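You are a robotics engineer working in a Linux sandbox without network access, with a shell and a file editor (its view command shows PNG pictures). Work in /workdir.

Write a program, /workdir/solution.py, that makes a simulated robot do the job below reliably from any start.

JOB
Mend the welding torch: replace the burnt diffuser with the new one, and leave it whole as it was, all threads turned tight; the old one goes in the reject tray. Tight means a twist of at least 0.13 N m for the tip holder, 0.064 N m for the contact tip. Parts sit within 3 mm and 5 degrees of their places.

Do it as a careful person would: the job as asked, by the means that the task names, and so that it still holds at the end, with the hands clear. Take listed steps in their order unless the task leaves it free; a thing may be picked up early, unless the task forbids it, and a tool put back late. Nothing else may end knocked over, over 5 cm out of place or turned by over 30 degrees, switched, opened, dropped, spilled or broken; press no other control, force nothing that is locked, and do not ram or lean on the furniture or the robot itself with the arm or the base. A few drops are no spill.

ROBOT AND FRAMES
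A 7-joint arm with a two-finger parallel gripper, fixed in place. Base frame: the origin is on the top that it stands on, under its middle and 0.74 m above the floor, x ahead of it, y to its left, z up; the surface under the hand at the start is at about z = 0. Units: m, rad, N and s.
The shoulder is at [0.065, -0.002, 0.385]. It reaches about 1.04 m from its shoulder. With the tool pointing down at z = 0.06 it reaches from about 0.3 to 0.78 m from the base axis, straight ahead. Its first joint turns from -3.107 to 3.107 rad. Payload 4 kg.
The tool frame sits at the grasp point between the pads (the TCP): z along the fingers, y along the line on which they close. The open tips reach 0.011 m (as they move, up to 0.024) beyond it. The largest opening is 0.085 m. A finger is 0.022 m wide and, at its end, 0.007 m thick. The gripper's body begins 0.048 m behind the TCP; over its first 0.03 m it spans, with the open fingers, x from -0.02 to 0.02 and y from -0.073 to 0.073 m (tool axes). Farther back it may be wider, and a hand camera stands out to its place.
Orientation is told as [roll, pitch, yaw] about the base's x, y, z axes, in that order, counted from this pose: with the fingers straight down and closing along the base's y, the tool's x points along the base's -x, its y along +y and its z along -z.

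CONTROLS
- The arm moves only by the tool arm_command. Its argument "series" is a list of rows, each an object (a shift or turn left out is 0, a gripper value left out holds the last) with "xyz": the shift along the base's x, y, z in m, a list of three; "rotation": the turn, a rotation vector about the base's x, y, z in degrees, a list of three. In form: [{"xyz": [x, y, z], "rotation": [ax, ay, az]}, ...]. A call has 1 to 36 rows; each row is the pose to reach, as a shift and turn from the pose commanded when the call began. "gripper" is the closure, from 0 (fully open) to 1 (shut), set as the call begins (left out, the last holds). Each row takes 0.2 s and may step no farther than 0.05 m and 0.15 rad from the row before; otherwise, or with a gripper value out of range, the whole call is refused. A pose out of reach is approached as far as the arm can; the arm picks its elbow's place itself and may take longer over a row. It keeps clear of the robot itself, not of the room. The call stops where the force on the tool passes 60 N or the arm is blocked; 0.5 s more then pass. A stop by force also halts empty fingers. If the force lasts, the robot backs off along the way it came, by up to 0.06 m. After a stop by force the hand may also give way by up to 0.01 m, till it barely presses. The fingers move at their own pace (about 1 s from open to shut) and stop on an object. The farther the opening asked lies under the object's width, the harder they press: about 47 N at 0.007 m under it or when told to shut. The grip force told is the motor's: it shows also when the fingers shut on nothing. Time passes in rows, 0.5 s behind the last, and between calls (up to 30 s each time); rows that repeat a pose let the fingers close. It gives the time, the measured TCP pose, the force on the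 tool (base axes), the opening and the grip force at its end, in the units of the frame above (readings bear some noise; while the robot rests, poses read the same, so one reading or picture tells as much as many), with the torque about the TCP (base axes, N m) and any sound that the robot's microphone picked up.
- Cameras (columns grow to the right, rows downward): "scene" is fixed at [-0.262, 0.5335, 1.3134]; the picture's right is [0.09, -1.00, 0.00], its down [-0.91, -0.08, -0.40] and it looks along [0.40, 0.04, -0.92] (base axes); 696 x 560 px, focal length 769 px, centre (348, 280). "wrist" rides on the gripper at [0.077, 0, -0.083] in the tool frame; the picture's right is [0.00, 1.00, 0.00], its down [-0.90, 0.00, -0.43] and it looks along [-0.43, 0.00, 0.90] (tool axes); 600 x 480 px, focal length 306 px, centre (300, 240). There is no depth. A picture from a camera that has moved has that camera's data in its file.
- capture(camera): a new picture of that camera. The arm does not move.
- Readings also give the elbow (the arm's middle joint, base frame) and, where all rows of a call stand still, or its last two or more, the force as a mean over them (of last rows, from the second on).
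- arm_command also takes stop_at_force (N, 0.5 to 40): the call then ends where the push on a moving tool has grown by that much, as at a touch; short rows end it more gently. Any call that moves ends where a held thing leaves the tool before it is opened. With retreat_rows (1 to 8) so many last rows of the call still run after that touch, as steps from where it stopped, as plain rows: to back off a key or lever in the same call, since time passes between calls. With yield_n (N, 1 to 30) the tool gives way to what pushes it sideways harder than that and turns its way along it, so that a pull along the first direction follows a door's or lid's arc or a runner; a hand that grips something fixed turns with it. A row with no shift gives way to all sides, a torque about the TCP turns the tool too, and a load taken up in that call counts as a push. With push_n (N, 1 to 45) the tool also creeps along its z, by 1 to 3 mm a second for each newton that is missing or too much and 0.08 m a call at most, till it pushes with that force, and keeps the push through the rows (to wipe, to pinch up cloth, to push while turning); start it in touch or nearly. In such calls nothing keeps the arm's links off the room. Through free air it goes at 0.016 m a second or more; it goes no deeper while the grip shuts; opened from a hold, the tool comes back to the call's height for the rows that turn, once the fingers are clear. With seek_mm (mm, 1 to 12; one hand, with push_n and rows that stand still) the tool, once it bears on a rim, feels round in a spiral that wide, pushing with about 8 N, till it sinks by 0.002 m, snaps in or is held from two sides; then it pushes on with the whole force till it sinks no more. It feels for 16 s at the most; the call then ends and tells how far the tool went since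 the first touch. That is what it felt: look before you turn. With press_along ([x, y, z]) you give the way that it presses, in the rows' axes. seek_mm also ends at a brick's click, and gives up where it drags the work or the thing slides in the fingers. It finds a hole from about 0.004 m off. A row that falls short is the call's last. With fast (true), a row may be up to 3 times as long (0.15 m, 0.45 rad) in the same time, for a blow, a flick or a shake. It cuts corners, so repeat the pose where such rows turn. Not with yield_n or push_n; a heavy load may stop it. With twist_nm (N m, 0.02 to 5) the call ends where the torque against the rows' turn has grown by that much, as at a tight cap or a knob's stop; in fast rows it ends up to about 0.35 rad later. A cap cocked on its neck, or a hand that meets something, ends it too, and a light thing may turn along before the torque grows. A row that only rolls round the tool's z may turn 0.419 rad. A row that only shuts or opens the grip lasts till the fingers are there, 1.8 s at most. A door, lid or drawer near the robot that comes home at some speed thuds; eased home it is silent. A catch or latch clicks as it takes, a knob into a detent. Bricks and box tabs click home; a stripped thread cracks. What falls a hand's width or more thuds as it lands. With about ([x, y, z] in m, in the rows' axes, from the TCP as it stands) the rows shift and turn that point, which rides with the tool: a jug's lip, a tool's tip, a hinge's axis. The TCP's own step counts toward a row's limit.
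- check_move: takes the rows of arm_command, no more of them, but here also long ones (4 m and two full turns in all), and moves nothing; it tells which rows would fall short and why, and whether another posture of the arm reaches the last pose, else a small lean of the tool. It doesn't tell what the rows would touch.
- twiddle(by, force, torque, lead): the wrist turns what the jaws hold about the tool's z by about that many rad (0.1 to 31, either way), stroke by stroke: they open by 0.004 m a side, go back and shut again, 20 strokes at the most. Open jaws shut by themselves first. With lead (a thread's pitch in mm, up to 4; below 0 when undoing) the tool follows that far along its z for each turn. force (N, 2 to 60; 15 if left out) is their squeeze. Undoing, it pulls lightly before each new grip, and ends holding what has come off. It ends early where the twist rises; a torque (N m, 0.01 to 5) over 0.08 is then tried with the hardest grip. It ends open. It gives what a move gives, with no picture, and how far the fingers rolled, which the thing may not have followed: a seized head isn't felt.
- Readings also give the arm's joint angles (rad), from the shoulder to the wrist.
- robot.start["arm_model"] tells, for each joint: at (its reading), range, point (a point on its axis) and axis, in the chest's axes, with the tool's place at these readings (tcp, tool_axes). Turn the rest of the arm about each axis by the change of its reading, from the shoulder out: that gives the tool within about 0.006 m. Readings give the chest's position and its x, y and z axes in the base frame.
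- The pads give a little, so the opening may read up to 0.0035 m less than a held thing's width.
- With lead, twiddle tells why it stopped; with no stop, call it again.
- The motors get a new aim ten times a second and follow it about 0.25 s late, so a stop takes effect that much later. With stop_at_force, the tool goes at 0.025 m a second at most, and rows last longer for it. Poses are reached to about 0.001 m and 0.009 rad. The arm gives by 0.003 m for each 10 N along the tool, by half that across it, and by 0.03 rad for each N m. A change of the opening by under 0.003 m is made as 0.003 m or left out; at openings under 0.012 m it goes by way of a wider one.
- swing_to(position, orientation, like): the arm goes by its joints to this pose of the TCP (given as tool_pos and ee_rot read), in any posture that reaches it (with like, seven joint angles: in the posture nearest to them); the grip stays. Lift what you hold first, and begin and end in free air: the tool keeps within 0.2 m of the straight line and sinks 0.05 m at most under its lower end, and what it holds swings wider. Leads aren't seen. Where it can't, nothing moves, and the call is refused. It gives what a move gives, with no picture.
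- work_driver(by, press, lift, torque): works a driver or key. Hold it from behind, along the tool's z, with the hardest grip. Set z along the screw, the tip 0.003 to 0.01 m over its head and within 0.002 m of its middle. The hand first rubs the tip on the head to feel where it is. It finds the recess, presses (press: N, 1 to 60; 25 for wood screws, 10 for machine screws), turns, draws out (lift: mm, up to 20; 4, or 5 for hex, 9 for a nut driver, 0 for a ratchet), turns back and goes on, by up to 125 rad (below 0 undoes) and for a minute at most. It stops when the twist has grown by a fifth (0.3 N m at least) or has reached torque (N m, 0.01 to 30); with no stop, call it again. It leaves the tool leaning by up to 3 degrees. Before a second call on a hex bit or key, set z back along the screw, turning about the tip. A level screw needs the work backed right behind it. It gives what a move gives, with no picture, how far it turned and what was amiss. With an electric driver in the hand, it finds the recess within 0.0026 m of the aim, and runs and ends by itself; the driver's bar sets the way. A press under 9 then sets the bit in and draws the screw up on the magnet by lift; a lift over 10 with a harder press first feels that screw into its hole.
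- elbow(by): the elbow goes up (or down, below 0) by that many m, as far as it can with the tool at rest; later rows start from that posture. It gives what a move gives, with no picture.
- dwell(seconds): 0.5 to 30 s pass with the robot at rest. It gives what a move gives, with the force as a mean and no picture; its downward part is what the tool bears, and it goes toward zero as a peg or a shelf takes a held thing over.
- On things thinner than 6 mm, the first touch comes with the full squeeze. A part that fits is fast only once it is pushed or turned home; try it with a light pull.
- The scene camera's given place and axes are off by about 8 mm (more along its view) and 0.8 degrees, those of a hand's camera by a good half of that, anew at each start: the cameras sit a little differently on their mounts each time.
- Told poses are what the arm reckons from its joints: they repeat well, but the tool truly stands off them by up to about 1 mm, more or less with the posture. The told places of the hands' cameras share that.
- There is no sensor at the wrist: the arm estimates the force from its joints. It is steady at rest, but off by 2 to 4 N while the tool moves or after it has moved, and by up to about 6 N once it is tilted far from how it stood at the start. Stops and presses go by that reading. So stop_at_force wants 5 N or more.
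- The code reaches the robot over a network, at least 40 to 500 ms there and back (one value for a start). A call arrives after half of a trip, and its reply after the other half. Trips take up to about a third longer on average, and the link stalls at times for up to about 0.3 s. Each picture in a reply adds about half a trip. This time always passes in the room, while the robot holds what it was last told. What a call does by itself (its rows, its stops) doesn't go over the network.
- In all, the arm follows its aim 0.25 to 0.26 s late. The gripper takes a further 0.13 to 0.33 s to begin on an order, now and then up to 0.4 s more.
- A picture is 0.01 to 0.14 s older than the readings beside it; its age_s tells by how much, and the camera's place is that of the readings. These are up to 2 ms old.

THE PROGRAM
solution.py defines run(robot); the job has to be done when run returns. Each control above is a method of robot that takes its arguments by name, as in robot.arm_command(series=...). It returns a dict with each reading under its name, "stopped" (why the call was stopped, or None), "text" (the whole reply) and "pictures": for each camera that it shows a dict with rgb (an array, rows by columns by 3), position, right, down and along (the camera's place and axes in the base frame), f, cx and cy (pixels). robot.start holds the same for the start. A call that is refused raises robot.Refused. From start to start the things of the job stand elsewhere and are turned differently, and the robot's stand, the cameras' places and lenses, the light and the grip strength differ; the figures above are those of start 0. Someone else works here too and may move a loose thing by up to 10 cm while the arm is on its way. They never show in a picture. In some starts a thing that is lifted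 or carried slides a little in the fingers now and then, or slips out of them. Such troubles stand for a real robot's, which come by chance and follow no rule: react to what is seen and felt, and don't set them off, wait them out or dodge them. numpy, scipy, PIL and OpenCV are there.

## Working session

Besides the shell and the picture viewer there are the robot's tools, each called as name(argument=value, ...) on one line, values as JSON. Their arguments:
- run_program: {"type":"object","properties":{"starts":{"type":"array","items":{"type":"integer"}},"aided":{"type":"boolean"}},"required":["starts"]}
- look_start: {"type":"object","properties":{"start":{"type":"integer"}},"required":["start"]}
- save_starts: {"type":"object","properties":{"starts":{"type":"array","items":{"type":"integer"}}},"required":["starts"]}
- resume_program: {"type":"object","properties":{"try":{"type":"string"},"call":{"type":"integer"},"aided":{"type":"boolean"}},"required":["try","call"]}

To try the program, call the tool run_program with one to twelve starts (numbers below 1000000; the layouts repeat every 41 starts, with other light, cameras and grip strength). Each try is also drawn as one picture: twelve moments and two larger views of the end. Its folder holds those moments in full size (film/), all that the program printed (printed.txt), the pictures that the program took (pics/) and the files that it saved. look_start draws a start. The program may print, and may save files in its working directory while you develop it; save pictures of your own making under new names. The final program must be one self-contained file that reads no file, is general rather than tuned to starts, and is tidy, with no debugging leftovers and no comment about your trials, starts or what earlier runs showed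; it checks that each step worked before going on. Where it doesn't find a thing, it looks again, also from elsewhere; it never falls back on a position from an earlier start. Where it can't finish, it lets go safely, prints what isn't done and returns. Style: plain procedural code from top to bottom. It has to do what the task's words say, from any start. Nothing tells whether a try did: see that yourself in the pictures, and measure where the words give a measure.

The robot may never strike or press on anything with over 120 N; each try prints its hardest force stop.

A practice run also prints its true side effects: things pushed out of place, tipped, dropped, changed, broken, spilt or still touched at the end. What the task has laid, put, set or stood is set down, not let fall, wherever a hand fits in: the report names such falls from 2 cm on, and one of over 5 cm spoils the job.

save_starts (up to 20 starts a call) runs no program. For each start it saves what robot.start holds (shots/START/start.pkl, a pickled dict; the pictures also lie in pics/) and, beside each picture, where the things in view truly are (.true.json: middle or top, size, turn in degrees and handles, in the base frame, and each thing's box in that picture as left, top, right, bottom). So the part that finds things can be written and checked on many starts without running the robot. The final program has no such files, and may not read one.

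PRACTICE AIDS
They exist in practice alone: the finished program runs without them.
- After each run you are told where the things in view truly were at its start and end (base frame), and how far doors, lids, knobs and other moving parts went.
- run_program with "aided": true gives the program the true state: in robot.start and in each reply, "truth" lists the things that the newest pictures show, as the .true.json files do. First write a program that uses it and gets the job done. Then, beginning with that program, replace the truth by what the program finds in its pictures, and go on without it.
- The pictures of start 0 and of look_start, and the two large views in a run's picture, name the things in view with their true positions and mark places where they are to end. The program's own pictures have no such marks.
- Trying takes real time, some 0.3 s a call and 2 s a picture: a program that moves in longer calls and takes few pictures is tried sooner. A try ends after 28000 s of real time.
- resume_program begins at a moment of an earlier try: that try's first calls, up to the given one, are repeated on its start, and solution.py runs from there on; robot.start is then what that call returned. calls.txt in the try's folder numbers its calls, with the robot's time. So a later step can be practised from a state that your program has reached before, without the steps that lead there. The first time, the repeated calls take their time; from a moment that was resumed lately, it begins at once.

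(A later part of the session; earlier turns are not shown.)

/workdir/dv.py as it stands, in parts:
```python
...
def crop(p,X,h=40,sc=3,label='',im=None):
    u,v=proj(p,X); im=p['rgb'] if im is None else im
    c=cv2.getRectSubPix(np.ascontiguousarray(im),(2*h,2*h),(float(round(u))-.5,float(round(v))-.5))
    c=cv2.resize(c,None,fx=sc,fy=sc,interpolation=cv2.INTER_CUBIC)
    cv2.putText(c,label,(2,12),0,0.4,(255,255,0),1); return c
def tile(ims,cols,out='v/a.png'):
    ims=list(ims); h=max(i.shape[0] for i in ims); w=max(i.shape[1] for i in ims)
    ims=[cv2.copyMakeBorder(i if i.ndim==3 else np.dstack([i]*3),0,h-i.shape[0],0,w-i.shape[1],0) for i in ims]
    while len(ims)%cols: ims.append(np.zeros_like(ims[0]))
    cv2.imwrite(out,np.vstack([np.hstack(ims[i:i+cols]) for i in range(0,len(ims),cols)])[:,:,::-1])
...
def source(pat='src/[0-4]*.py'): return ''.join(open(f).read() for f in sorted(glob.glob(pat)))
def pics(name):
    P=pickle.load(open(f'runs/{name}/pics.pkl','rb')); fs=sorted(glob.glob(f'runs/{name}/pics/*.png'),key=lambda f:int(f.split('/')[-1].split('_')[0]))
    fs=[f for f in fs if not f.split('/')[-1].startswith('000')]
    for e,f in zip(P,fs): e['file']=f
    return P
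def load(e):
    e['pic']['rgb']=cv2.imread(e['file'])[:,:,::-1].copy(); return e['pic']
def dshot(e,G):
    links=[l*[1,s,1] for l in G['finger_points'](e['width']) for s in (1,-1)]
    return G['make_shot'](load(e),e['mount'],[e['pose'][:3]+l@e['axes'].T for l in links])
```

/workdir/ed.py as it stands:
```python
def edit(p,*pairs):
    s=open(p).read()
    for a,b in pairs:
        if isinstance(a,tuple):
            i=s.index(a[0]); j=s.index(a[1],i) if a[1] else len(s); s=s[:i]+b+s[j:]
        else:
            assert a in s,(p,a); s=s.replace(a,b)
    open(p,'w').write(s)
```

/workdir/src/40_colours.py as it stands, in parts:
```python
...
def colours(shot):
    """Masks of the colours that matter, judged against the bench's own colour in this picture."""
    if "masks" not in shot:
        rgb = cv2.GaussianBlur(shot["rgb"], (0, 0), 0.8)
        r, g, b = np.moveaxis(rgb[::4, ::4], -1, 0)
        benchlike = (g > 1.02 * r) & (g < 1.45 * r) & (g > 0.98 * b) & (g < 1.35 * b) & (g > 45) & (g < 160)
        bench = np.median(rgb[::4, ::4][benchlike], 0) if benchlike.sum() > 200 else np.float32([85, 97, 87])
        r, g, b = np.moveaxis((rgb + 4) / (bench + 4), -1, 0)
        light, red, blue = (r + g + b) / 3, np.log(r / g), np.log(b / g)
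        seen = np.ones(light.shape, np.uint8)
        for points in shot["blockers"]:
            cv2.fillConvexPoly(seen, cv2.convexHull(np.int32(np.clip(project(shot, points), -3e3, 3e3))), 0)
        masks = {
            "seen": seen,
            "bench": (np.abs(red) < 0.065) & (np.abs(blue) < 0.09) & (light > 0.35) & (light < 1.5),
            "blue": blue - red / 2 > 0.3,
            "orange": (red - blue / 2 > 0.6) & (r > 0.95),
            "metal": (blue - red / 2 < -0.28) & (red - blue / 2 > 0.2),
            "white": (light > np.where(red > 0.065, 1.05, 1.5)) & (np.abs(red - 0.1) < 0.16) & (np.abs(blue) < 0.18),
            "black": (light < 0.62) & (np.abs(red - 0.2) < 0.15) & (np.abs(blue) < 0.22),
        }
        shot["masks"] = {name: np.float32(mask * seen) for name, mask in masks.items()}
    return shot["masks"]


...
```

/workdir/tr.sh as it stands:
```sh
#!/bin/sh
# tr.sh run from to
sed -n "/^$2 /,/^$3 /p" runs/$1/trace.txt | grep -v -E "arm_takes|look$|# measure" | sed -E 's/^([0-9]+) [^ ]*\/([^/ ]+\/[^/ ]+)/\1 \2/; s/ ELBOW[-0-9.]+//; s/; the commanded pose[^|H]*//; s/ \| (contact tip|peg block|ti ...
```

```bash
cd /workdir && ./tr.sh 038_start1 73 110 | cut -c1-170; grep -n "lying? burnt" runs/038_start1/trace.txt | cut -c1-150 | head -20
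```

```text
73 TEST/travel t357 p[0.4781,0.1482,0.1841] r[0,0,-2.8] w0.0201 g28 F[-2,-1,1]
74 TEST/set_fingers t358 p[0.4781,0.1483,0.1841] r[0,0,-2.8] w0.0301 g0 F[-3,-1,1] heard: thud
   # DROP burnt diffuser
75 grip_on_torch/set_fingers t360 p[0.4781,0.1483,0.184] r[0,0,-2.8] w0.0381 g0 F[-3,-1,1]
76 grip_on_torch/travel t362 p[0.3694,0.1693,0.2089] r[-0,-0,-2.64] w0.0381 g0 F[-0,-1,-1]
77 get_off_torch/grip_on_torch t363 p[0.3689,0.1692,0.1888] r[-0,-0,-2.64] w0.0381 g0 F[-1,-0,-0]
78 grip_on_torch/lower t366 p[0.369,0.1691,0.1389] r[-0,-0,-2.64] w0.0381 g0 F[0,-1,0]
79 close_on/set_fingers t368 p[0.3693,0.1691,0.1388] r[0,0,-2.64] w0.0127 g0 F[-0,-1,-0]
80 back_off/set_fingers t369 p[0.3692,0.1691,0.1388] r[0,0,-2.64] w0.0208 g0 F[-1,-1,-0]
81 get_off_torch/back_off t371 p[0.3688,0.1689,0.2087] r[0,0,-2.64] w0.0208 g0 F[0,-2,-1]
82 look_round/travel t375 p[0.3695,0.1695,0.3001] r[0,-0,-1.24] w0.0208 g0 F[-1,-2,0]
83 look_round/look | tip holder [0.43,0.049,0.011] y-156 t0 | burnt diffuser [0.526,0.128,0.01] y-88 t90
85 look_round/travel t379 p[0.4777,0.1485,0.3] r[-0,0,-2.8] w0.0208 g0 F[-1,-1,-1]
88 look_round/travel t383 p[0.4779,0.1482,0.3002] r[0,-0,2.08] w0.0208 g0 F[0,-2,-0]
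   # spots [[0.842, -0.16, 0], [0.222, 0.544, 0], [0.526, 0.128, 0], [0.242, 0.504, 0]]
91 look_round/travel t388 p[0.7477,-0.0943,0.1249] r[0,0,1.61] w0.0208 g0 F[-0,-2,-0]
94 look_round/travel t393 p[0.7478,-0.0938,0.1248] r[0,0,3] w0.0208 g0 F[0,-1,1]
97 look_round/travel t397 p[0.5112,0.0707,0.1248] r[0,-0,-1.58] w0.0208 g0 F[0,-1,1]
   # lying? burnt diffuser [ 0.8421 -0.1598  0.    ] 0.0 0.0 [0, -0.21, 0, -0.21, 0, -0.21]
100 look_round/travel t403 p[0.2218,0.5441,0.1247] r[-0,0,-0.47] w0.0208 g0 F[-0,-0,0]
101 look_round/travel t404 p[0.2222,0.5439,0.1247] r[-0,0,-0.46] w0.0208 g0 F[-1,-0,0]
104 look_round/travel t408 p[0.2222,0.5444,0.1251] r[0,-0,-1.85] w0.0208 g0 F[-1,-1,0]
107 look_round/travel t412 p[0.2225,0.5446,0.1254] r[0,0,3.02] w0.0208 g0 F[-2,-2,-0]
   # lying? burnt diffuser [0.2221 0.5442 0.    ] 0.0 0.0 [0, -0.21, 0, -0.21, 0, -0.21]
110 look_round/travel t418 p[0.526,0.1281,0.1246] r[0,-0,2.01] w0.0208 g0 F[1,0,0]
113:   # lying? burnt diffuser [ 0.8421 -0.1598  0.    ] 0.0 0.0 [0.0, -0.21, 0.0, -0.21, 0.0, -0.21]
124:   # lying? burnt diffuser [0.2221 0.5442 0.    ] 0.0 0.0 [0.0, -0.21, 0.0, -0.21, 0.0, -0.21]
134:   # lying? burnt diffuser [0.5254 0.122  1.5483] 0.4495 0.0 [0.45, 0.45, 0.37, 0.36, 0.22, 0.23]
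144:   # lying? burnt diffuser [0.2421 0.5042 0.    ] 0.0 0.0 [0.0, -0.21, 0.0, -0.21, 0.0, -0.21]
164:   # lying? burnt diffuser [0.5254 0.122  1.5582] 0.4485 0.0 [0.45, 0.44, 0.36, 0.35, 0.22, 0.22]
174:   # lying? burnt diffuser [ 0.7781 -0.1118  0.    ] 0.0 0.0 [0.0, -0.21, 0.0, -0.21, 0.0, -0.21]
184:   # lying? burnt diffuser [0.2221 0.0482 0.    ] 0.0 0.0 [0.0, -0.1, 0.0, -0.1, 0.0, -0.07]
194:   # lying? burnt diffuser [ 0.35    0.6088 -3.1194] 0.3608 0.01 [0.35, 0.35, 0.36, 0.36, 0.36, 0.35]
215:   # lying? burnt diffuser [ 0.6381 -0.0598  0.    ] 0.0 0.0 [0.0, -0.21, 0.0, -0.21, 0.0, -0.21]
226:   # lying? burnt diffuser [0.0628 0.609  1.9483] 0.3789 0.005 [0.31, 0.31, 0.38, 0.38, 0.34, 0.34]
236:   # lying? burnt diffuser [0.1381 0.3562 0.    ] 0.0 0.0 [0.0, -0.21, 0.0, -0.21, 0.0, -0.21]
254:   # lying? burnt diffuser [0.3187 0.2849 3.3821] 0.0855 0.0 [0.0, 0.09, 0.0, 0.07, 0.0, 0.06]
265:   # lying? burnt diffuser [0.2021 0.2602 0.    ] 0.0 0.0 [0.0, -0.11, 0.0, -0.11, 0.0, -0.11]
275:   # lying? burnt diffuser [0.3581 0.3482 0.    ] 0.0 0.0 [0.0, -0.21, 0.0, -0.21, 0.0, -0.21]
294:   # lying? burnt diffuser [ 0.8461 -0.1638  0.    ] 0.0 0.0 [0.0, -0.21, 0.0, -0.21, 0.0, -0.21]
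304:   # lying? burnt diffuser [0.2421 0.3722 0.    ] 0.0 0.0 [0.0, -0.21, 0.0, -0.21, 0.0, -0.21]
314:   # lying? burnt diffuser [0.2181 0.3962 0.    ] 0.0 0.0 [0.0, -0.21, 0.0, -0.21, 0.0, -0.21]
333:   # lying? burnt diffuser [0.2221 0.5442 0.    ] 0.0 0.0 [0.0, -0.21, 0.0, -0.21, 0.0, -0.21]
343:   # lying? burnt diffuser [0.2461 0.5002 0.    ] 0.0 0.0 [0.0, -0.21, 0.0, -0.21, 0.0, -0.21]
```

```bash
cd /workdir && cat t24.py; grep -E "^(11[0-9]) " runs/038_start1/trace.txt | cut -c1-120; python t24.py 038_start1:111,114,117
```

```text
import sys; from dv import *
# t24 run:n ... : show wrist pictures nearest after call n
ims=[]
for a in sys.argv[1:]:
    r,ns=a.split(':'); P=pics(r)
    for n in ns.split(','):
        e=next(e for e in P if e['n']>=int(n)); im=load(e)['rgb'].copy(); cv2.putText(im,f"{r} {e['n']}",(4,16),0,0.5,(255,255,0),1); ims.append(im)
tile(ims,3)
110 TEST/fetch/find/examine/look_round/travel t418 p[0.526,0.1281,0.1246] r[0.0,-0.0,2.01] w0.0208 g0 F[1.0,0.0,0.0] ELB
111 TEST/fetch/find/examine/look_round/look
112 TEST/fetch/find/examine/look_round/<genexpr>/arm_takes
113 TEST/fetch/find/examine/look_round/travel t422 p[0.526,0.1284,0.1256] r[-0.0,0.01,-2.88] w0.0208 g0 F[-2.0,0.0,0.0]
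114 TEST/fetch/find/examine/look_round/look
115 TEST/fetch/find/examine/look_round/<genexpr>/arm_takes
116 TEST/fetch/find/examine/look_round/travel t427 p[0.5258,0.1285,0.1256] r[0.0,-0.01,-1.47] w0.0208 g0 F[-0.0,0.0,0.0]
117 TEST/fetch/find/examine/look_round/look
118 TEST/fetch/find/examine/look_round/<genexpr>/arm_takes
119 TEST/fetch/find/examine/look_round/travel t432 p[0.2425,0.5037,0.1247] r[-0.0,0.0,-0.52] w0.0208 g0 F[-1.0,-1.0,1.0]
```

View /workdir/v/a.png

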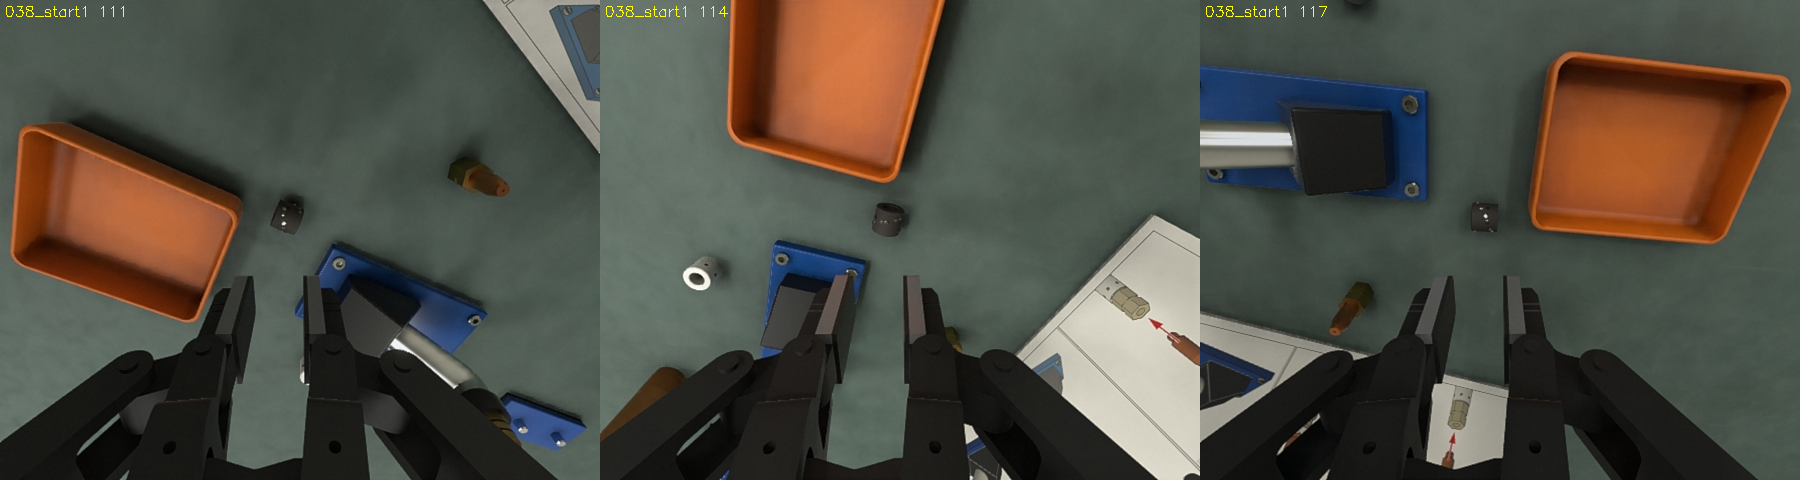

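```bash
cd /workdir && cat dv.py; cat > t32.py <<'E'
import sys,glob; from dv import *
# colours on the burnt diffuser when it lies/stands on the bench, over all runs with truth
rows=[]; ims=[]
for r in sorted(glob.glob('runs/03[0-9]_start*')+glob.glob('runs/02[0-9]_start*')):
    r=r[5:]
    try: P=pics(r)
    except Exception: continue
    k=0
    for e in P:
        if e['cam']!='wrist' or 'examine' not in e['where'] or not e['truth']: continue
        t=[t for t in e['truth'] if t['name']=='burnt diffuser']
        if not t or t[0]['centre'][2]>0.03 or np.linalg.norm(np.array(t[0]['centre'][:2])-e['pose'][:2])>0.02: continue
        rows.append((r,e['n'],t[0]['centre'],t[0].get('tilt'))); k+=1
print(len(rows)); import pickle; pickle.dump(rows,open('v/burnt.pkl','wb'))
E
python t32.py
```

```text
import pickle,glob,numpy as np,cv2
def log(name): return pickle.load(open(f'runs/{name}/log.pkl','rb'))
def proj(p,X):
    d=np.asarray(X,float)-p['position']; z=d@p['along']
    return np.stack([p['cx']+p['f']*(d@p['right'])/z,p['cy']+p['f']*(d@p['down'])/z],-1)
def crop(p,X,h=40,sc=3,label='',im=None):
    u,v=proj(p,X); im=p['rgb'] if im is None else im
    c=cv2.getRectSubPix(np.ascontiguousarray(im),(2*h,2*h),(float(round(u))-.5,float(round(v))-.5))
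    c=cv2.resize(c,None,fx=sc,fy=sc,interpolation=cv2.INTER_CUBIC)
    cv2.putText(c,label,(2,12),0,0.4,(255,255,0),1); return c
def tile(ims,cols,out='v/a.png'):
    ims=list(ims); h=max(i.shape[0] for i in ims); w=max(i.shape[1] for i in ims)
    ims=[cv2.copyMakeBorder(i if i.ndim==3 else np.dstack([i]*3),0,h-i.shape[0],0,w-i.shape[1],0) for i in ims]
    while len(ims)%cols: ims.append(np.zeros_like(ims[0]))
    cv2.imwrite(out,np.vstack([np.hstack(ims[i:i+cols]) for i in range(0,len(ims),cols)])[:,:,::-1])
def thing(e,n):
    for x in e['truth']:
        if x['name']==n: return x
def alltruth(L):
    d={}
    for e in L:
        for x in e['truth']: d[x['name']]=x
    return d
def source(pat='src/[0-4]*.py'): return ''.join(open(f).read() for f in sorted(glob.glob(pat)))
def pics(name):
    P=pickle.load(open(f'runs/{name}/pics.pkl','rb')); fs=sorted(glob.glob(f'runs/{name}/pics/*.png'),key=lambda f:int(f.split('/')[-1].split('_')[0]))
    fs=[f for f in fs if not f.split('/')[-1].startswith('000')]
    for e,f in zip(P,fs): e['file']=f
    return P
def load(e):
    e['pic']['rgb']=cv2.imread(e['file'])[:,:,::-1].copy(); return e['pic']
def dshot(e,G):
    links=[l*[1,s,1] for l in G['finger_points'](e['width']) for s in (1,-1)]
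    return G['make_shot'](load(e),e['mount'],[e['pose'][:3]+l@e['axes'].T for l in links])
234
```

```bash
cd /workdir && cat > t33.py <<'E'
import sys,pickle; from dv import *
G={}; exec(source('src/*.py'),G)
rows=pickle.load(open('v/burnt.pkl','rb')); seen=set(); ims=[]; cache={}
for r,n,c,t in rows:
    if r in seen: continue
    seen.add(r); P=pics(r); e=next(e for e in P if e['n']==n); s=dshot(e,G); m=G['colours'](s)
    rgb=cv2.GaussianBlur(s['rgb'],(0,0),0.8)
    R,Gr,B=np.moveaxis(rgb[::4,::4],-1,0); bl=(Gr>1.02*R)&(Gr<1.45*R)&(Gr>.98*B)&(Gr<1.35*B)&(Gr>45)&(Gr<160); bench=np.median(rgb[::4,::4][bl],0)
    R,Gr,B=np.moveaxis((rgb+4)/(bench+4),-1,0); light,red,blue=(R+Gr+B)/3,np.log(R/Gr),np.log(B/Gr)
    u,v=np.int32(G['project'](s,c)); sl=np.s_[v-7:v+8,u-7:u+8]
    print(r,n,t,'light',np.percentile(light[sl],[10,50,90]).round(2),'red',np.percentile(red[sl],[10,50,90]).round(2),'blue',np.percentile(blue[sl],[10,50,90]).round(2),'in',m['black'][sl].mean().round(2))
    new=(light<0.85)&(np.abs(red-0.23)<0.17)&(np.abs(blue)<0.22)
    ims+=[crop(e['pic'],c,30,2,r[2:]),crop(e['pic'],c,30,2,'',np.uint8(np.dstack([m['black'],new,new])*255))]
tile(ims,14)
E
python t33.py
```

```text
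023_start15 198 0 light [0.18 0.24 0.59] red [0.01 0.17 0.2 ] blue [-0.01  0.01  0.04] in 0.81
023_start16 359 0 light [0.06 0.11 0.64] red [0.1  0.19 0.23] blue [-0.05  0.01  0.04] in 0.73
023_start17 156 0 light [0.06 0.31 0.54] red [0.15 0.19 0.25] blue [-0.02  0.01  0.08] in 0.97
023_start18 570 180 light [0.17 0.4  0.64] red [0.09 0.18 0.21] blue [-0.05 -0.01  0.04] in 0.74
023_start20 707 0 light [0.07 0.34 0.57] red [0.11 0.18 0.21] blue [-0.11 -0.    0.03] in 0.92
023_start22 273 0 light [0.06 0.1  0.57] red [0.   0.16 0.21] blue [-0.1   0.    0.07] in 0.79
023_start25 93 0 light [0.07 0.34 0.69] red [0.03 0.15 0.2 ] blue [-0.06  0.01  0.05] in 0.46
023_start34 308 90 light [0.5  0.59 0.66] red [0.16 0.19 0.21] blue [-0.02  0.01  0.03] in 0.84
031_start25 12 0 light [0.07 0.29 0.7 ] red [-0.01  0.14  0.21] blue [-0.12  0.02  0.09] in 0.44
032_start17 12 0 light [0.06 0.34 0.56] red [0.07 0.17 0.24] blue [-0.04  0.01  0.04] in 0.92
033_start17 12 0 light [0.06 0.34 0.55] red [0.12 0.18 0.22] blue [-0.03  0.01  0.03] in 0.98
038_start1 111 90 light [0.42 0.6  1.12] red [0.13 0.17 0.19] blue [-0.05 -0.01  0.03] in 0.57
038_start13 94 0 light [0.18 0.43 0.58] red [0.02 0.18 0.21] blue [-0.05  0.    0.04] in 0.86
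038_start20 223 0 light [0.13 0.36 0.56] red [0.07 0.16 0.21] blue [-0.03  0.01  0.06] in 0.92
038_start26 290 0 light [0.18 0.39 0.61] red [0.12 0.19 0.22] blue [-0.04  0.01  0.03] in 0.98
038_start33 94 0 light [0.05 0.27 0.57] red [0.16 0.18 0.3 ] blue [-0.02  0.01  0.05] in 0.96
038_start4 516 0 light [0.06 0.23 0.61] red [0.13 0.17 0.21] blue [-0.05  0.01  0.05] in 0.99
038_start6 272 0 light [0.16 0.35 0.57] red [0.06 0.18 0.23] blue [-0.04  0.    0.03] in 0.91
038_start8 117 0 light [0.06 0.3  0.59] red [0.12 0.17 0.2 ] blue [-0.04  0.01  0.13] in 0.97
```

View /workdir/v/a.png

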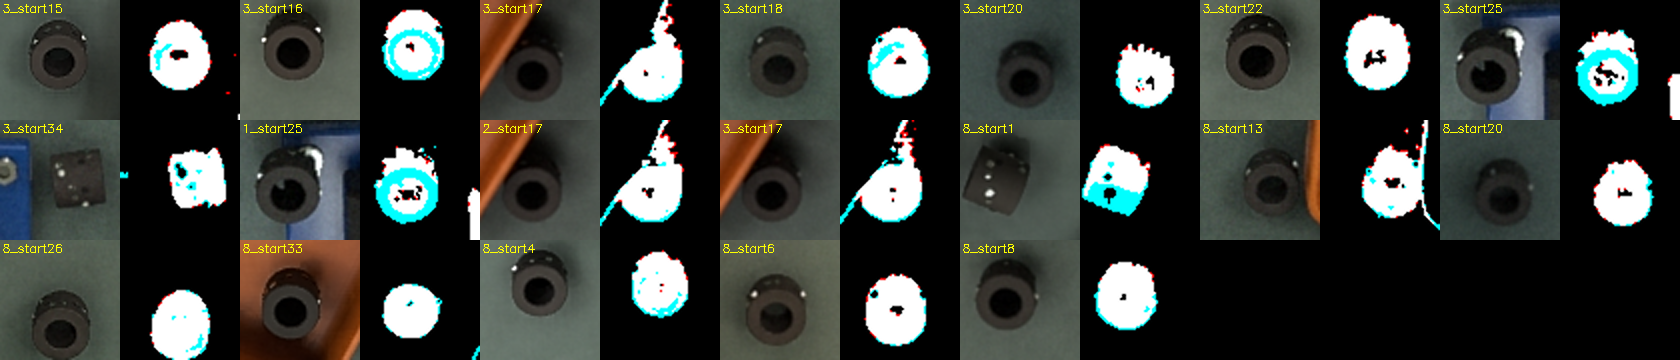

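```bash
cd /workdir && python - <<'E'
from ed import edit
edit('src/40_colours.py',('"black": (light < 0.62) &','"black": (light < np.where(red > 0.1, 0.85, 0.62)) &'))
E
./tr.sh 038_start1 699 790 | grep -v look_round | cut -c1-200; echo;  ./tr.sh 038_start8 283 345 | grep -v look_round | cut -c1-200; ./tr.sh 038_start8 549 620 | grep -v look_round | cut -c1-200; python t24.py 038_start1:735 038_start8:314,600
```

```text
699 pick_up/lift t1348 p[0.429,0.0485,0.0906] r[0,0,3.03] w0.0167 g34 F[-0,1,-1] HAND[0,-1,17]t0
700 TEST/travel t1350 p[0.4129,0.0748,0.1716] r[0,-0,-3.14] w0.0087 g0 F[-0,-0,-1] heard: thud STOP stopped in row 5: the held thing left the toolHAND[-80,57,163]t90
701 TEST/set_fingers t1351 p[0.413,0.075,0.1717] r[0,-0,-3.14] w0.0189 g0 F[-0,-0,-1]
   # DROP tip holder
702 grip_on_torch/set_fingers t1352 p[0.413,0.075,0.1716] r[0,-0,-3.14] w0.0347 g0 F[-0,-0,-1]
703 grip_on_torch/travel t1355 p[0.3695,0.1693,0.2269] r[0,0,-2.21] w0.0347 g0 F[-0,-1,0]
704 get_off_torch/grip_on_torch t1356 p[0.3691,0.1687,0.2071] r[0,0,-2.21] w0.0347 g0 F[-1,-1,-0]
705 grip_on_torch/lower t1360 p[0.3693,0.1694,0.1571] r[0,0,-2.21] w0.0347 g0 F[-0,-2,0]
706 close_on/set_fingers t1361 p[0.3695,0.1697,0.1575] r[-0,-0,-2.21] w0.0099 g0 F[-0,-2,0]
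707 back_off/set_fingers t1362 p[0.3695,0.1697,0.1575] r[-0,-0,-2.21] w0.018 g0 F[-1,-2,0]
708 get_off_torch/back_off t1364 p[0.3695,0.1699,0.2278] r[-0,0,-2.21] w0.018 g0 F[-1,-0,0]
   # spots [[0.297, 0.295, 0], [0.277, 0.319, 0], [0.329, 0.019, 0], [0.357, 0.007, 0]]
   # lying? tip holder [ 0.3131  0.2975 -1.6218] 0.4638 0.005 [0.46, 0.4, 0.46, 0.41, 0.46, 0.42]
   # lying? tip holder [ 0.3049  0.3009 -1.4285] 0.4442 0.005 [0.43, 0.3, 0.44, 0.43, 0.44, 0.42]
   # lying? tip holder [ 0.331   0.0162 -0.3418] 0.9072 0.0 [0.91, 0.6, 0.73, 0.51, 0.56, 0.43]
   # push (array([0.38501495, 0.00555783, 0.03764713, 1.22899694, 0.35      ]), array([0.32283284, 0.0276799 , 0.03764713, 1.22899694, 0.35      ]))
744 push_clear/set_fingers t1419 p[0.349,0.0941,0.1249] r[-0,-0,-1.43] w0.0 g37 F[-0,-3,1]
745 push_clear/travel t1422 p[0.3921,0.0249,0.0943] r[-0,-0.35,-1.91] w0.0 g36 F[1,-1,-1]
746 push_clear/lower t1427 p[0.3849,0.0053,0.0376] r[-0,-0.35,-1.92] w0.0 g37 F[-0,-1,0]
747 lift/push_clear t1432 p[0.3227,0.0276,0.0377] r[0,-0.35,-1.92] w0.0 g36 F[-1,-2,-1] | tip holder [0.304,0.024,0.009] y-103 t90
748 lift/push_clear t1434 p[0.3291,0.0468,0.0939] r[0,-0.35,-1.91] w0.0 g37 F[-0,-2,-1]
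   # PRINT Setback: the fingers could not get round the tip holder.
749 back_off/set_fingers t1435 p[0.3291,0.0467,0.0938] r[0,-0.35,-1.91] w0.0081 g0 F[-0,-2,-1]
750 TEST/back_off t1437 p[0.3375,0.0697,0.1597] r[0,-0.35,-1.91] w0.0081 g0 F[1,-0,-1]
   # lying? tip holder [ 0.3025  0.024  -0.2785] 0.9094 0.0 [0.91, 0.61, 0.73, 0.56, 0.54, 0.55]
   # push (array([0.35617362, 0.01345827, 0.03701693, 1.29233027, 0.2       ]), array([0.29271606, 0.03160042, 0.03701693, 1.29233027, 0.2       ]))
761 push_clear/set_fingers t1455 p[0.3077,0.0744,0.1247] r[-0,-0,2.04] w0.0 g37 F[-1,-1,1]
762 push_clear/travel t1460 p[0.3595,0.025,0.1215] r[0,-0.2,-1.85] w0.0 g37 F[1,-2,-1]
763 push_clear/travel t1461 p[0.3591,0.0244,0.096] r[-0,-0.2,-1.85] w0.0 g37 F[0,-0,0]
764 push_clear/lower t1466 p[0.3562,0.013,0.0368] r[-0,-0.2,-1.86] w0.0 g37 F[1,-1,-1]
765 lift/push_clear t1472 p[0.2931,0.0313,0.0375] r[0,-0.2,-1.85] w0.0 g36 F[1,-1,5] | tip holder [0.275,0.03,0.009] y-104 t90
766 lift/push_clear t1474 p[0.2964,0.0435,0.0966] r[0,-0.2,-1.85] w0.0 g37 F[-1,-0,-1] | tip holder [0.274,0.031,0.009] y-104 t90
   # PRINT Setback: the fingers could not get round the tip holder.
767 back_off/set_fingers t1475 p[0.2965,0.0435,0.0965] r[0,-0.2,-1.85] w0.0081 g0 F[-1,-0,-1]
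768 TEST/back_off t1477 p[0.3005,0.0568,0.1647] r[0,-0.2,-1.85] w0.0081 g0 F[0,-0,-0]
   # lying? tip holder [ 0.2726  0.0303 -0.2666] 0.8378 0.0 [0.84, 0.6, 0.65, 0.51, 0.51, 0.49]
   # push (array([0.25010166, 0.04478583, 0.03764713, 1.30423503, 0.35      ]), array([0.3137707 , 0.02740039, 0.03764713, 1.30423503, 0.35      ]))
779 push_clear/set_fingers t1493 p[0.2991,0.0902,0.1248] r[0,-0,2.1] w0.0 g37 F[1,0,-0]
780 push_clear/travel t1499 p[0.3254,0.0885,0.1216] r[-0,-0.24,-1.83] w0.0 g37 F[-0,-2,-0]
781 push_clear/travel t1500 p[0.2549,0.0645,0.0937] r[0.01,-0.35,-1.84] w0.0 g37 F[0,-0,-1]
782 push_clear/lower t1505 p[0.2502,0.045,0.0379] r[-0,-0.35,-1.84] w0.0 g37 F[-1,-2,0]
783 lift/push_clear t1510 p[0.3135,0.0272,0.0376] r[-0,-0.35,-1.84] w0.0 g37 F[1,-0,0] | tip holder [0.328,0.017,0.009] y-103 t95
784 lift/push_clear t1512 p[0.3194,0.0479,0.0934] r[0,-0.35,-1.84] w0.0 g37 F[-1,-2,-0] | tip holder [0.329,0.017,0.01] y-102 t98
   # PRINT Setback: the fingers could not get round the tip holder.
785 back_off/set_fingers t1513 p[0.3193,0.0479,0.0933] r[0,-0.35,-1.84] w0.0081 g0 F[-1,-2,-1]
786 TEST/back_off t1515 p[0.3252,0.0709,0.1594] r[0,-0.35,-1.84] w0.0081 g0 F[1,-0,-0]

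283 pick_up/lift t752 p[0.3396,0.3011,0.091] r[0,0,-2.33] w0.0168 g30 F[-2,2,-2] HAND[1,0,17]t0
284 TEST/travel t756 p[0.4945,0.0843,0.2018] r[-0,0,-2.94] w0.0168 g30 F[-2,1,-1] HAND[0,0,17]t0
285 TEST/set_fingers t758 p[0.4944,0.0844,0.2018] r[-0,0,-2.94] w0.0264 g0 F[-3,1,-1] heard: thud | tip holder [0.494,0.073,0.01] y166 t80
   # DROP tip holder
286 grip_on_torch/set_fingers t759 p[0.4944,0.0844,0.2017] r[-0,0,-2.94] w0.0352 g0 F[-3,1,-1]
287 grip_on_torch/travel t761 p[0.5196,0.1208,0.2268] r[0,0,2.91] w0.0352 g0 F[-3,2,-1]
288 get_off_torch/grip_on_torch t762 p[0.5198,0.1203,0.2067] r[0,0,2.91] w0.0352 g0 F[-2,2,-1]
289 grip_on_torch/lower t766 p[0.5193,0.1208,0.1573] r[0,0,2.92] w0.0352 g0 F[-0,2,0]
290 close_on/set_fingers t767 p[0.5194,0.1207,0.1574] r[0,0,2.92] w0.0104 g0 F[-0,2,0]
291 back_off/set_fingers t769 p[0.5194,0.1207,0.1574] r[0,0,2.92] w0.0184 g0 F[-0,2,0]
292 get_off_torch/back_off t771 p[0.5193,0.1214,0.2273] r[0,0,2.92] w0.0184 g0 F[-1,0,-2]
   # spots [[0.458, 0.36, 0], [0.494, 0.068, 0], [0.446, 0.396, 0], [0.366, -0.196, 0]]
   # lying? tip holder [ 0.4644  0.3657 -1.9459] 0.4507 0.0 [0.45, 0.38, 0.44, 0.39, 0.43, 0.39]
   # lying? tip holder [ 0.4949  0.0756 -1.7294] 0.8636 0.005 [0.84, 0.66, 0.86, 0.63, 0.73, 0.55]
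   # push None
   # PRINT Setback: the fingers could not get round the tip holder.
320 back_off/set_fingers t820 p[0.4943,0.0681,0.1246] r[-0,0,-1.58] w0.0264 g0 F[-3,3,-2]
321 TEST/back_off t822 p[0.4948,0.068,0.195] r[0,0,-1.58] w0.0264 g0 F[-2,2,-1]
   # standing? tip holder face [0.5002 0.0939 0.0146] 0.0008 2
   # lying? tip holder [ 0.4949  0.0758 -1.7243] 0.8593 0.005 [0.84, 0.67, 0.86, 0.63, 0.74, 0.55]
   # push None
   # PRINT Setback: the fingers could not get round the tip holder.
331 back_off/set_fingers t842 p[0.4951,0.076,0.1852] r[0,-0.01,1.91] w0.0344 g0 F[-2,1,-1]
332 TEST/back_off t844 p[0.4952,0.076,0.2553] r[0,-0.01,1.91] w0.0344 g0 F[-3,1,-1]
   # lying? tip holder [ 0.4941  0.0751 -1.7306] 0.8468 0.0 [0.85, 0.67, 0.84, 0.62, 0.72, 0.54]
   # push None
   # PRINT Setback: the fingers could not get round the tip holder.
342 back_off/set_fingers t865 p[0.4946,0.0756,0.1458] r[0,0,-1.57] w0.0424 g0 F[-2,2,1]
343 TEST/back_off t867 p[0.4943,0.0759,0.2162] r[-0,0,-1.57] w0.0424 g0 F[-2,2,-1]
549 pick_up/lift t1274 p[0.4583,0.3598,0.1332] r[-0,-0,-2.41] w0.0237 g18 F[-1,2,-1] HAND[1,1,53]t1
550 TEST/travel t1278 p[0.521,0.0872,0.265] r[0,-0,-2.95] w0.0237 g18 F[-2,2,-2] HAND[1,0,53]t0
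551 TEST/set_fingers t1280 p[0.5205,0.0865,0.265] r[0,-0,-2.95] w0.0333 g0 F[-3,3,-2] | tip holder [0.494,0.073,0.01] y168 t83 | torch nozzle [0.522,0.031,0.05] y12 t44
   # DROP nozzle
552 grip_on_torch/set_fingers t1281 p[0.5204,0.0865,0.2648] r[0,-0,-2.95] w0.0464 g0 F[-3,3,-1] | tip holder [0.495,0.073,0.01] y169 t83 | torch nozzle [0.582,0.071,0.014] y-89 t90
553 grip_on_torch/travel t1283 p[0.5198,0.1209,0.2297] r[-0,-0,-2.89] w0.0464 g0 F[-2,2,-1]
554 get_off_torch/grip_on_torch t1284 p[0.5193,0.121,0.2096] r[0,0.01,-2.88] w0.0464 g0 F[-3,3,-2]
555 grip_on_torch/lower t1288 p[0.5197,0.1206,0.1598] r[-0,0,-2.89] w0.0464 g0 F[-1,2,1]
556 close_on/set_fingers t1289 p[0.5197,0.1207,0.1599] r[-0,0,-2.89] w0.0211 g0 F[-1,1,1]
557 back_off/set_fingers t1290 p[0.5197,0.1207,0.1598] r[-0,0,-2.89] w0.0291 g0 F[-1,2,1]
558 get_off_torch/back_off t1293 p[0.5199,0.1208,0.2298] r[-0,0,-2.89] w0.0291 g0 F[-2,2,-2]
   # spots [[0.593, 0.071, 0], [0.341, -0.205, 0], [0.357, -0.177, 0], [0.549, 0.071, 0]]
   # lying? nozzle [0.5788 0.0704 0.0208] 0.8794 0.0 [0.88, 0.72, 0.72, 0.71, 0.59, 0.59]
   # grip [0.6073 0.071  0.038  0.0208 0.2   ] 0.028 0.2 0.036
578 lift/set_fingers t1323 p[0.5924,0.0707,0.1248] r[-0,-0,1.87] w0.0365 g0 F[-3,2,-1]
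579 lift/travel t1327 p[0.6196,0.0715,0.0967] r[0,-0.2,-3.12] w0.0365 g0 F[-3,2,2]
580 pick_up/lift t1328 p[0.6151,0.0714,0.0775] r[0,-0.21,-3.12] w0.0365 g0 F[-3,2,1]
581 lift/lower t1331 p[0.6115,0.0711,0.0561] r[-0,-0.2,-3.12] w0.036 g0 F[-4,0,2] STOP stopped in row 11: the force on the tool changed by as much as was asked
582 lift/lower t1333 p[0.6113,0.071,0.0562] r[-0,-0.2,-3.12] w0.0365 g0 F[-3,1,1] STOP stopped in row 4: the force on the tool changed by as much as was asked
   # PRINT Setback: the fingers met something beside the nozzle.
583 back_off/set_fingers t1334 p[0.611,0.0706,0.0559] r[0,-0.2,-3.12] w0.044 g0 F[-3,2,0]
584 TEST/back_off t1336 p[0.6244,0.0715,0.1247] r[-0,-0.2,-3.12] w0.044 g0 F[-3,0,-0]
   # lying? nozzle [0.5787 0.0704 0.0208] 0.9074 0.0 [0.91, 0.73, 0.73, 0.7, 0.59, 0.61]
   # grip [0.6047 0.071  0.0386 0.0208 0.35  ] 0.028 0.35 0.036
595 lift/set_fingers t1353 p[0.5782,0.0704,0.1252] r[-0,-0,-1.61] w0.0365 g0 F[-2,2,-0]
596 lift/travel t1358 p[0.6252,0.0713,0.0947] r[0,-0.35,-3.12] w0.0365 g0 F[-4,2,-0]
597 pick_up/lift t1359 p[0.6187,0.0711,0.0764] r[0,-0.35,-3.12] w0.0365 g0 F[-4,2,-0]
598 lift/lower t1362 p[0.6116,0.0714,0.0558] r[-0,-0.36,-3.12] w0.0365 g0 F[-2,4,2] STOP stopped in row 10: the force on the tool changed by as much as was asked
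599 lift/lower t1364 p[0.6115,0.0712,0.0559] r[-0,-0.36,-3.12] w0.0365 g1 F[-2,3,3] STOP stopped in row 4: the force on the tool changed by as much as was asked
   # PRINT Setback: the fingers met something beside the nozzle.
600 back_off/set_fingers t1365 p[0.6115,0.0708,0.0553] r[0,-0.35,-3.12] w0.044 g0 F[-3,2,1]
601 TEST/back_off t1367 p[0.6353,0.0705,0.1211] r[-0,-0.35,-3.12] w0.0445 g0 F[-2,2,1]
   # lying? nozzle [0.5788 0.0703 0.0167] 0.9072 0.0 [0.91, 0.74, 0.73, 0.7, 0.58, 0.6]
   # push None
   # PRINT Setback: the fingers could not get round the nozzle.
611 back_off/set_fingers t1388 p[0.5785,0.071,0.125] r[-0,-0,-1.61] w0.0525 g0 F[-2,2,-0]
612 TEST/back_off t1390 p[0.5786,0.071,0.1951] r[0,-0,-1.61] w0.0525 g0 F[-3,2,-2]
```

View /workdir/v/a.png

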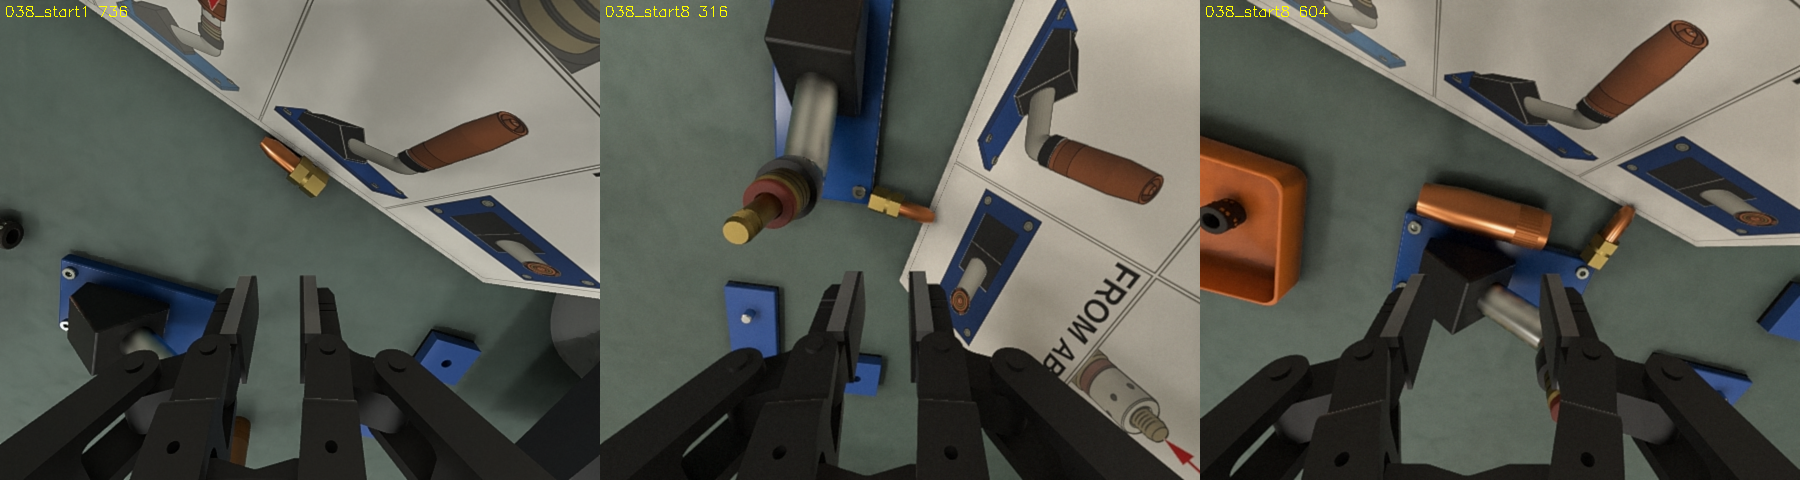

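```bash
cd /workdir && ./tr.sh 038_start33 73 290 | grep -v -E "look_round|lying\? nozzle|spots" | cut -c1-200 | head -50; grep -E "leaflet" runs/038_start33/trace.txt | sed -E 's/^([0-9]+) [^ ]*\/([^/ ]+\/[^/ ]+) .*(torch leaflet [^|]*).*/\1 \2 \3/' | cut -c1-120 | head; ./tr.sh 038_start33 676 745 | grep -v -E "look_round|spots" | cut -c1-200
```

```text
73 fetch/get_off_torch t366 p[0.4195,0.1206,0.1845] r[0,0,-2.82] w0.0195 g40 F[-0,0,-1]
74 TEST/travel t369 p[0.6289,0.1516,0.1839] r[-0,0,-2.88] w0.0195 g40 F[-1,0,0]
75 TEST/set_fingers t370 p[0.6292,0.1516,0.1839] r[0,-0,-2.88] w0.0297 g0 F[-1,0,0] heard: thud
   # DROP burnt diffuser
76 grip_on_torch/set_fingers t372 p[0.6292,0.1516,0.1839] r[0,-0,-2.88] w0.0384 g0 F[-1,0,0]
77 grip_on_torch/travel t375 p[0.4198,0.1207,0.2091] r[0,0.01,-2.82] w0.0384 g0 F[-0,-0,-1]
78 get_off_torch/grip_on_torch t376 p[0.4195,0.1207,0.1891] r[-0,-0,-2.82] w0.0384 g0 F[-0,-0,0]
79 grip_on_torch/lower t379 p[0.4196,0.1205,0.1389] r[-0,-0,-2.82] w0.0384 g0 F[-1,0,0]
80 close_on/set_fingers t381 p[0.4196,0.1204,0.1391] r[-0,0,-2.82] w0.0135 g0 F[-0,0,-0]
81 back_off/set_fingers t382 p[0.4195,0.1204,0.139] r[-0,0,-2.82] w0.0216 g0 F[-1,0,-0]
82 get_off_torch/back_off t384 p[0.4192,0.1207,0.2089] r[0.01,0,-2.82] w0.0216 g0 F[-1,1,-2]
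   # lying? burnt diffuser [0.6293 0.1521 5.8468] 0.7561 0.005 [0.71, 0.72, 0.75, 0.76, 0.64, 0.65]
   # grip [ 0.6417  0.1463  0.0336 -0.4364  0.35  ] 0.02 0.35 0.028
102 lift/set_fingers t412 p[0.6288,0.1515,0.1252] r[0,-0,-1.48] w0.0285 g0 F[-1,0,-1]
103 lift/travel t418 p[0.6607,0.138,0.09] r[-0,-0.35,2.7] w0.0285 g0 F[-1,1,1]
104 fetch/lift t419 p[0.6546,0.1406,0.071] r[-0,-0.35,2.7] w0.0285 g0 F[-0,2,0]
105 lift/lower t422 p[0.6422,0.1465,0.0337] r[-0,-0.35,2.71] w0.0285 g0 F[0,2,1]
106 close_on/set_fingers t424 p[0.642,0.1461,0.034] r[-0,-0.35,2.71] w0.0195 g41 F[0,2,1]
107 fetch/lift t426 p[0.6601,0.1376,0.0933] r[0.01,-0.35,2.7] w0.0195 g41 F[0,1,-1] HAND[-6,1,24]t0
118 discard/travel t443 p[0.65,0.126,0.0991] r[0,0,-2.92] w0.0195 g40 F[-1,0,-0] HAND[-6,0,24]t20
   # tray 0.9047619 0.75390625
120 set_down/travel t444 p[0.65,0.126,0.0989] r[0,0,-2.93] w0.0195 g40 F[-1,0,0] HAND[-6,0,24]t20
121 discard/set_down t446 p[0.6498,0.1263,0.0592] r[0,0,-2.93] w0.0195 g40 F[-0,2,1] HAND[-6,0,24]t20
122 set_down/lower t449 p[0.6503,0.1262,0.0399] r[-0.01,-0.01,-2.92] w0.0195 g40 F[-2,1,0] STOP stopped in row 13: the force on the tool changed by as much as was askedHAND[-6,0,24]t20
123 set_down/lower t451 p[0.6505,0.1262,0.04] r[0,-0,-2.92] w0.0195 g40 F[-1,1,0] STOP stopped in row 4: the force on the tool changed by as much as was askedHAND[-7,0,24]t20
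124 let_go/set_fingers t452 p[0.6505,0.1262,0.0399] r[0,-0,-2.92] w0.0375 g0 F[-1,1,-0] | burnt diffuser [0.647,0.126,0.013] y-125 t0
125 discard/set_down t454 p[0.6495,0.1256,0.0993] r[0,-0,-2.93] w0.0375 g0 F[-0,1,-1]
   # tray 0.88095236 0.8311012
   # dark 0.9746094
   # standing? nozzle face [0.4793 0.2416 0.0862] 0.0003 3
   # grip [0.4793 0.2416 0.0702 0.5227 0.    ] 0.028 0.0 0.046
137 lift/set_fingers t468 p[0.4795,0.2418,0.1249] r[0,0,-1.22] w0.0465 g0 F[-1,-0,1]
138 lift/travel t472 p[0.4792,0.2418,0.1305] r[-0,0,-2.62] w0.0465 g0 F[-1,2,-0]
140 pick_up/lift t474 p[0.4793,0.2413,0.1094] r[0.01,-0,-2.62] w0.0465 g0 F[-1,1,1]
141 lift/lower t477 p[0.4791,0.242,0.0701] r[-0,0,-2.62] w0.0465 g0 F[-0,0,1]
142 close_on/set_fingers t480 p[0.4792,0.2418,0.0702] r[-0,0,-2.62] w0.0273 g41 F[-0,0,1] | torch nozzle [0.479,0.242,0.043] y-166 t0
143 pick_up/lift t482 p[0.4794,0.2418,0.1335] r[-0,-0,-2.62] w0.0273 g41 F[-0,-0,-2] HAND[0,0,28]t1
144 TEST/travel t485 p[0.4304,0.0772,0.2645] r[0,0,-2.94] w0.0273 g40 F[0,2,-2] HAND[0,0,28]t1
145 TEST/set_fingers t486 p[0.4305,0.0773,0.2645] r[0,0,-2.94] w0.0375 g0 F[0,2,-1] heard: thud, thud | torch nozzle [0.248,-0.136,0.028] y-64 t90
   # DROP nozzle
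146 grip_on_torch/set_fingers t487 p[0.4305,0.0773,0.2644] r[0,0,-2.94] w0.0465 g0 F[0,2,-0] | torch nozzle [-0.044,0.439,0.014] y136 t90
147 grip_on_torch/travel t489 p[0.4196,0.121,0.23] r[-0,-0,-2.82] w0.0465 g0 F[0,0,0] heard: thud, thud, thud | torch nozzle [0.41,0.995,-0.726] y-41 t90
148 get_off_torch/grip_on_torch t490 p[0.4189,0.1205,0.2101] r[-0,-0,-2.82] w0.0465 g0 F[0,1,0] | torch nozzle [0.439,0.97,-0.726] y139 t90
149 grip_on_torch/lower t493 p[0.4197,0.1202,0.1596] r[0,0,-2.81] w0.0465 g0 F[-1,1,0] | torch nozzle [0.442,0.968,-0.726] y139 t90
150 close_on/set_fingers t495 p[0.4198,0.1202,0.1598] r[0,0.01,-2.81] w0.0204 g0 F[-1,1,-0]
151 back_off/set_fingers t496 p[0.4197,0.1201,0.1597] r[0,0.01,-2.81] w0.0285 g0 F[-1,1,-0]
152 get_off_torch/back_off t498 p[0.4189,0.1199,0.2304] r[0,0.01,-2.81] w0.0285 g0 F[-1,2,-2]
172 travel/raise_elbow t526 p[0.3385,0.2614,0.1251] r[0,0,-0.98] w0.0285 g0 F[-0,1,-0]
262 back_off/set_fingers t668 p[0.2386,-0.1924,0.1851] r[-0,-0,-2.56] w0.0363 g0 F[-0,1,-2]
263 stand_down/back_off t670 p[0.239,-0.1926,0.2557] r[0,-0,-2.56] w0.0363 g0 F[-0,1,-1]
1 survey/find_torch torch leaflet [0.445,-0.122,0.133] y-165 t0
   # things {'torch': array([0.41955357, 0.12072645, 0.00343137]), 'tray': array([ 0.66677579,  0.12982367, -3.11902321]
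145 TEST/set_fingers t486 p[0.4305,0.0773,0.2645] r[0.0,0.0,-2.94] w0.0375 g0 F[0.0,2.0,-1.0] heard: thud, thud | torch 
676 fetch/lift t1380 p[0.6476,0.1257,0.0955] r[0,-0.01,2.58] w0.0201 g41 F[-0,0,-0] HAND[0,0,19]t1
677 TEST/travel t1382 p[0.5819,0.0904,0.1843] r[-0,0,-2.97] w0.0201 g41 F[-0,2,-1] HAND[0,1,19]t1
678 TEST/set_fingers t1384 p[0.5819,0.0905,0.1843] r[0,0,-2.97] w0.0297 g0 F[-0,1,-1] heard: thud | burnt diffuser [0.581,0.09,0.009] y-87 t0
   # DROP burnt diffuser
679 grip_on_torch/set_fingers t1385 p[0.5818,0.0905,0.1842] r[0,0,-2.97] w0.0375 g0 F[-0,1,-1]
680 grip_on_torch/travel t1388 p[0.4197,0.1201,0.2092] r[-0.01,-0.01,-2.82] w0.0375 g0 F[-1,2,-0]
681 get_off_torch/grip_on_torch t1389 p[0.4201,0.1204,0.1887] r[-0,0,-2.82] w0.0375 g0 F[-2,1,1]
682 grip_on_torch/lower t1392 p[0.4193,0.1207,0.139] r[0,-0,-2.82] w0.0375 g0 F[-1,1,0]
683 close_on/set_fingers t1394 p[0.4193,0.1208,0.1391] r[0,-0,-2.82] w0.0129 g0 F[-1,1,0]
684 back_off/set_fingers t1395 p[0.4193,0.1208,0.139] r[0,-0,-2.82] w0.0207 g0 F[-1,1,0]
685 get_off_torch/back_off t1397 p[0.4191,0.1208,0.2094] r[0,-0,-2.82] w0.0207 g0 F[-1,1,-1]
   # lying? burnt diffuser [0.5816 0.0899 3.2997] 0.7194 0.0 [0.72, 0.72, 0.64, 0.64, 0.51, 0.52]
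   # grip [0.5816 0.0899 0.0275 0.1581 0.    ] 0.02 0.0 0.038
705 lift/set_fingers t1424 p[0.5815,0.0907,0.1246] r[0,0,1.92] w0.0375 g0 F[-1,2,-0]
706 lift/travel t1428 p[0.5813,0.09,0.088] r[0,-0,-2.99] w0.0375 g0 F[-0,1,1]
707 fetch/lift t1429 p[0.5819,0.0898,0.0673] r[-0,0,-2.98] w0.0375 g0 F[-2,1,1]
708 lift/lower t1433 p[0.5815,0.0901,0.0277] r[-0,0,-2.98] w0.0375 g0 F[-1,1,0]
709 close_on/set_fingers t1435 p[0.5816,0.09,0.0277] r[-0,0,-2.98] w0.0201 g41 F[-1,1,0]
710 fetch/lift t1437 p[0.5823,0.0895,0.0902] r[0,-0,-2.98] w0.0201 g41 F[-1,1,0] HAND[0,0,18]t0
721 discard/travel t1454 p[0.6504,0.1259,0.0915] r[-0,0,-2.93] w0.0201 g41 F[-1,2,-1] HAND[1,0,19]t0
   # tray 0.9047619 0.7619048
723 set_down/travel t1456 p[0.6505,0.1263,0.0917] r[0,-0,-2.93] w0.0201 g41 F[-1,2,-1] HAND[0,0,19]t0
724 discard/set_down t1457 p[0.6511,0.1264,0.0516] r[0,-0,-2.94] w0.0201 g41 F[-2,2,1] HAND[0,-1,19]t0
725 set_down/lower t1461 p[0.6517,0.1265,0.0315] r[0,-0,-2.94] w0.0201 g41 F[-2,2,0] STOP stopped in row 13: the force on the tool changed by as much as was askedHAND[0,1,18]t0
726 set_down/lower t1462 p[0.6515,0.1265,0.0315] r[0,-0,-2.94] w0.0201 g41 F[-2,2,-0] STOP stopped in row 4: the force on the tool changed by as much as was askedHAND[-1,0,19]t0
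727 let_go/set_fingers t1464 p[0.6514,0.1265,0.0315] r[0,-0,-2.93] w0.0387 g0 F[-2,2,-1]
728 discard/set_down t1466 p[0.6504,0.1256,0.0921] r[0,0,-2.93] w0.0387 g0 F[-1,2,-2]
   # tray 0.8793713 0.8095238
   # dark 0.7531738
   # standing? new diffuser face [0.4193 0.3217 0.0177] 0.0001 3
   # holes -0.9972704
   # grip [0.4193 0.3217 0.028  0.7303 0.    ] 0.02 0.0 0.038
740 lift/set_fingers t1480 p[0.4202,0.3212,0.1251] r[-0,-0,-1.01] w0.0387 g0 F[-1,1,-1]
741 lift/travel t1484 p[0.4187,0.322,0.0879] r[-0,0.01,-2.41] w0.0387 g0 F[-1,2,-0]
743 pick_up/lift t1485 p[0.4195,0.3218,0.0678] r[-0,-0,-2.41] w0.0387 g0 F[-1,2,0]
744 lift/lower t1489 p[0.4191,0.3216,0.0276] r[0.01,-0,-2.42] w0.0387 g0 F[-2,2,0]
745 close_on/set_fingers t1491 p[0.4191,0.3217,0.0277] r[0.01,-0,-2.42] w0.0195 g41 F[-2,2,1] | new diffuser [0.419,0.322,0.009] y-57 t0
```

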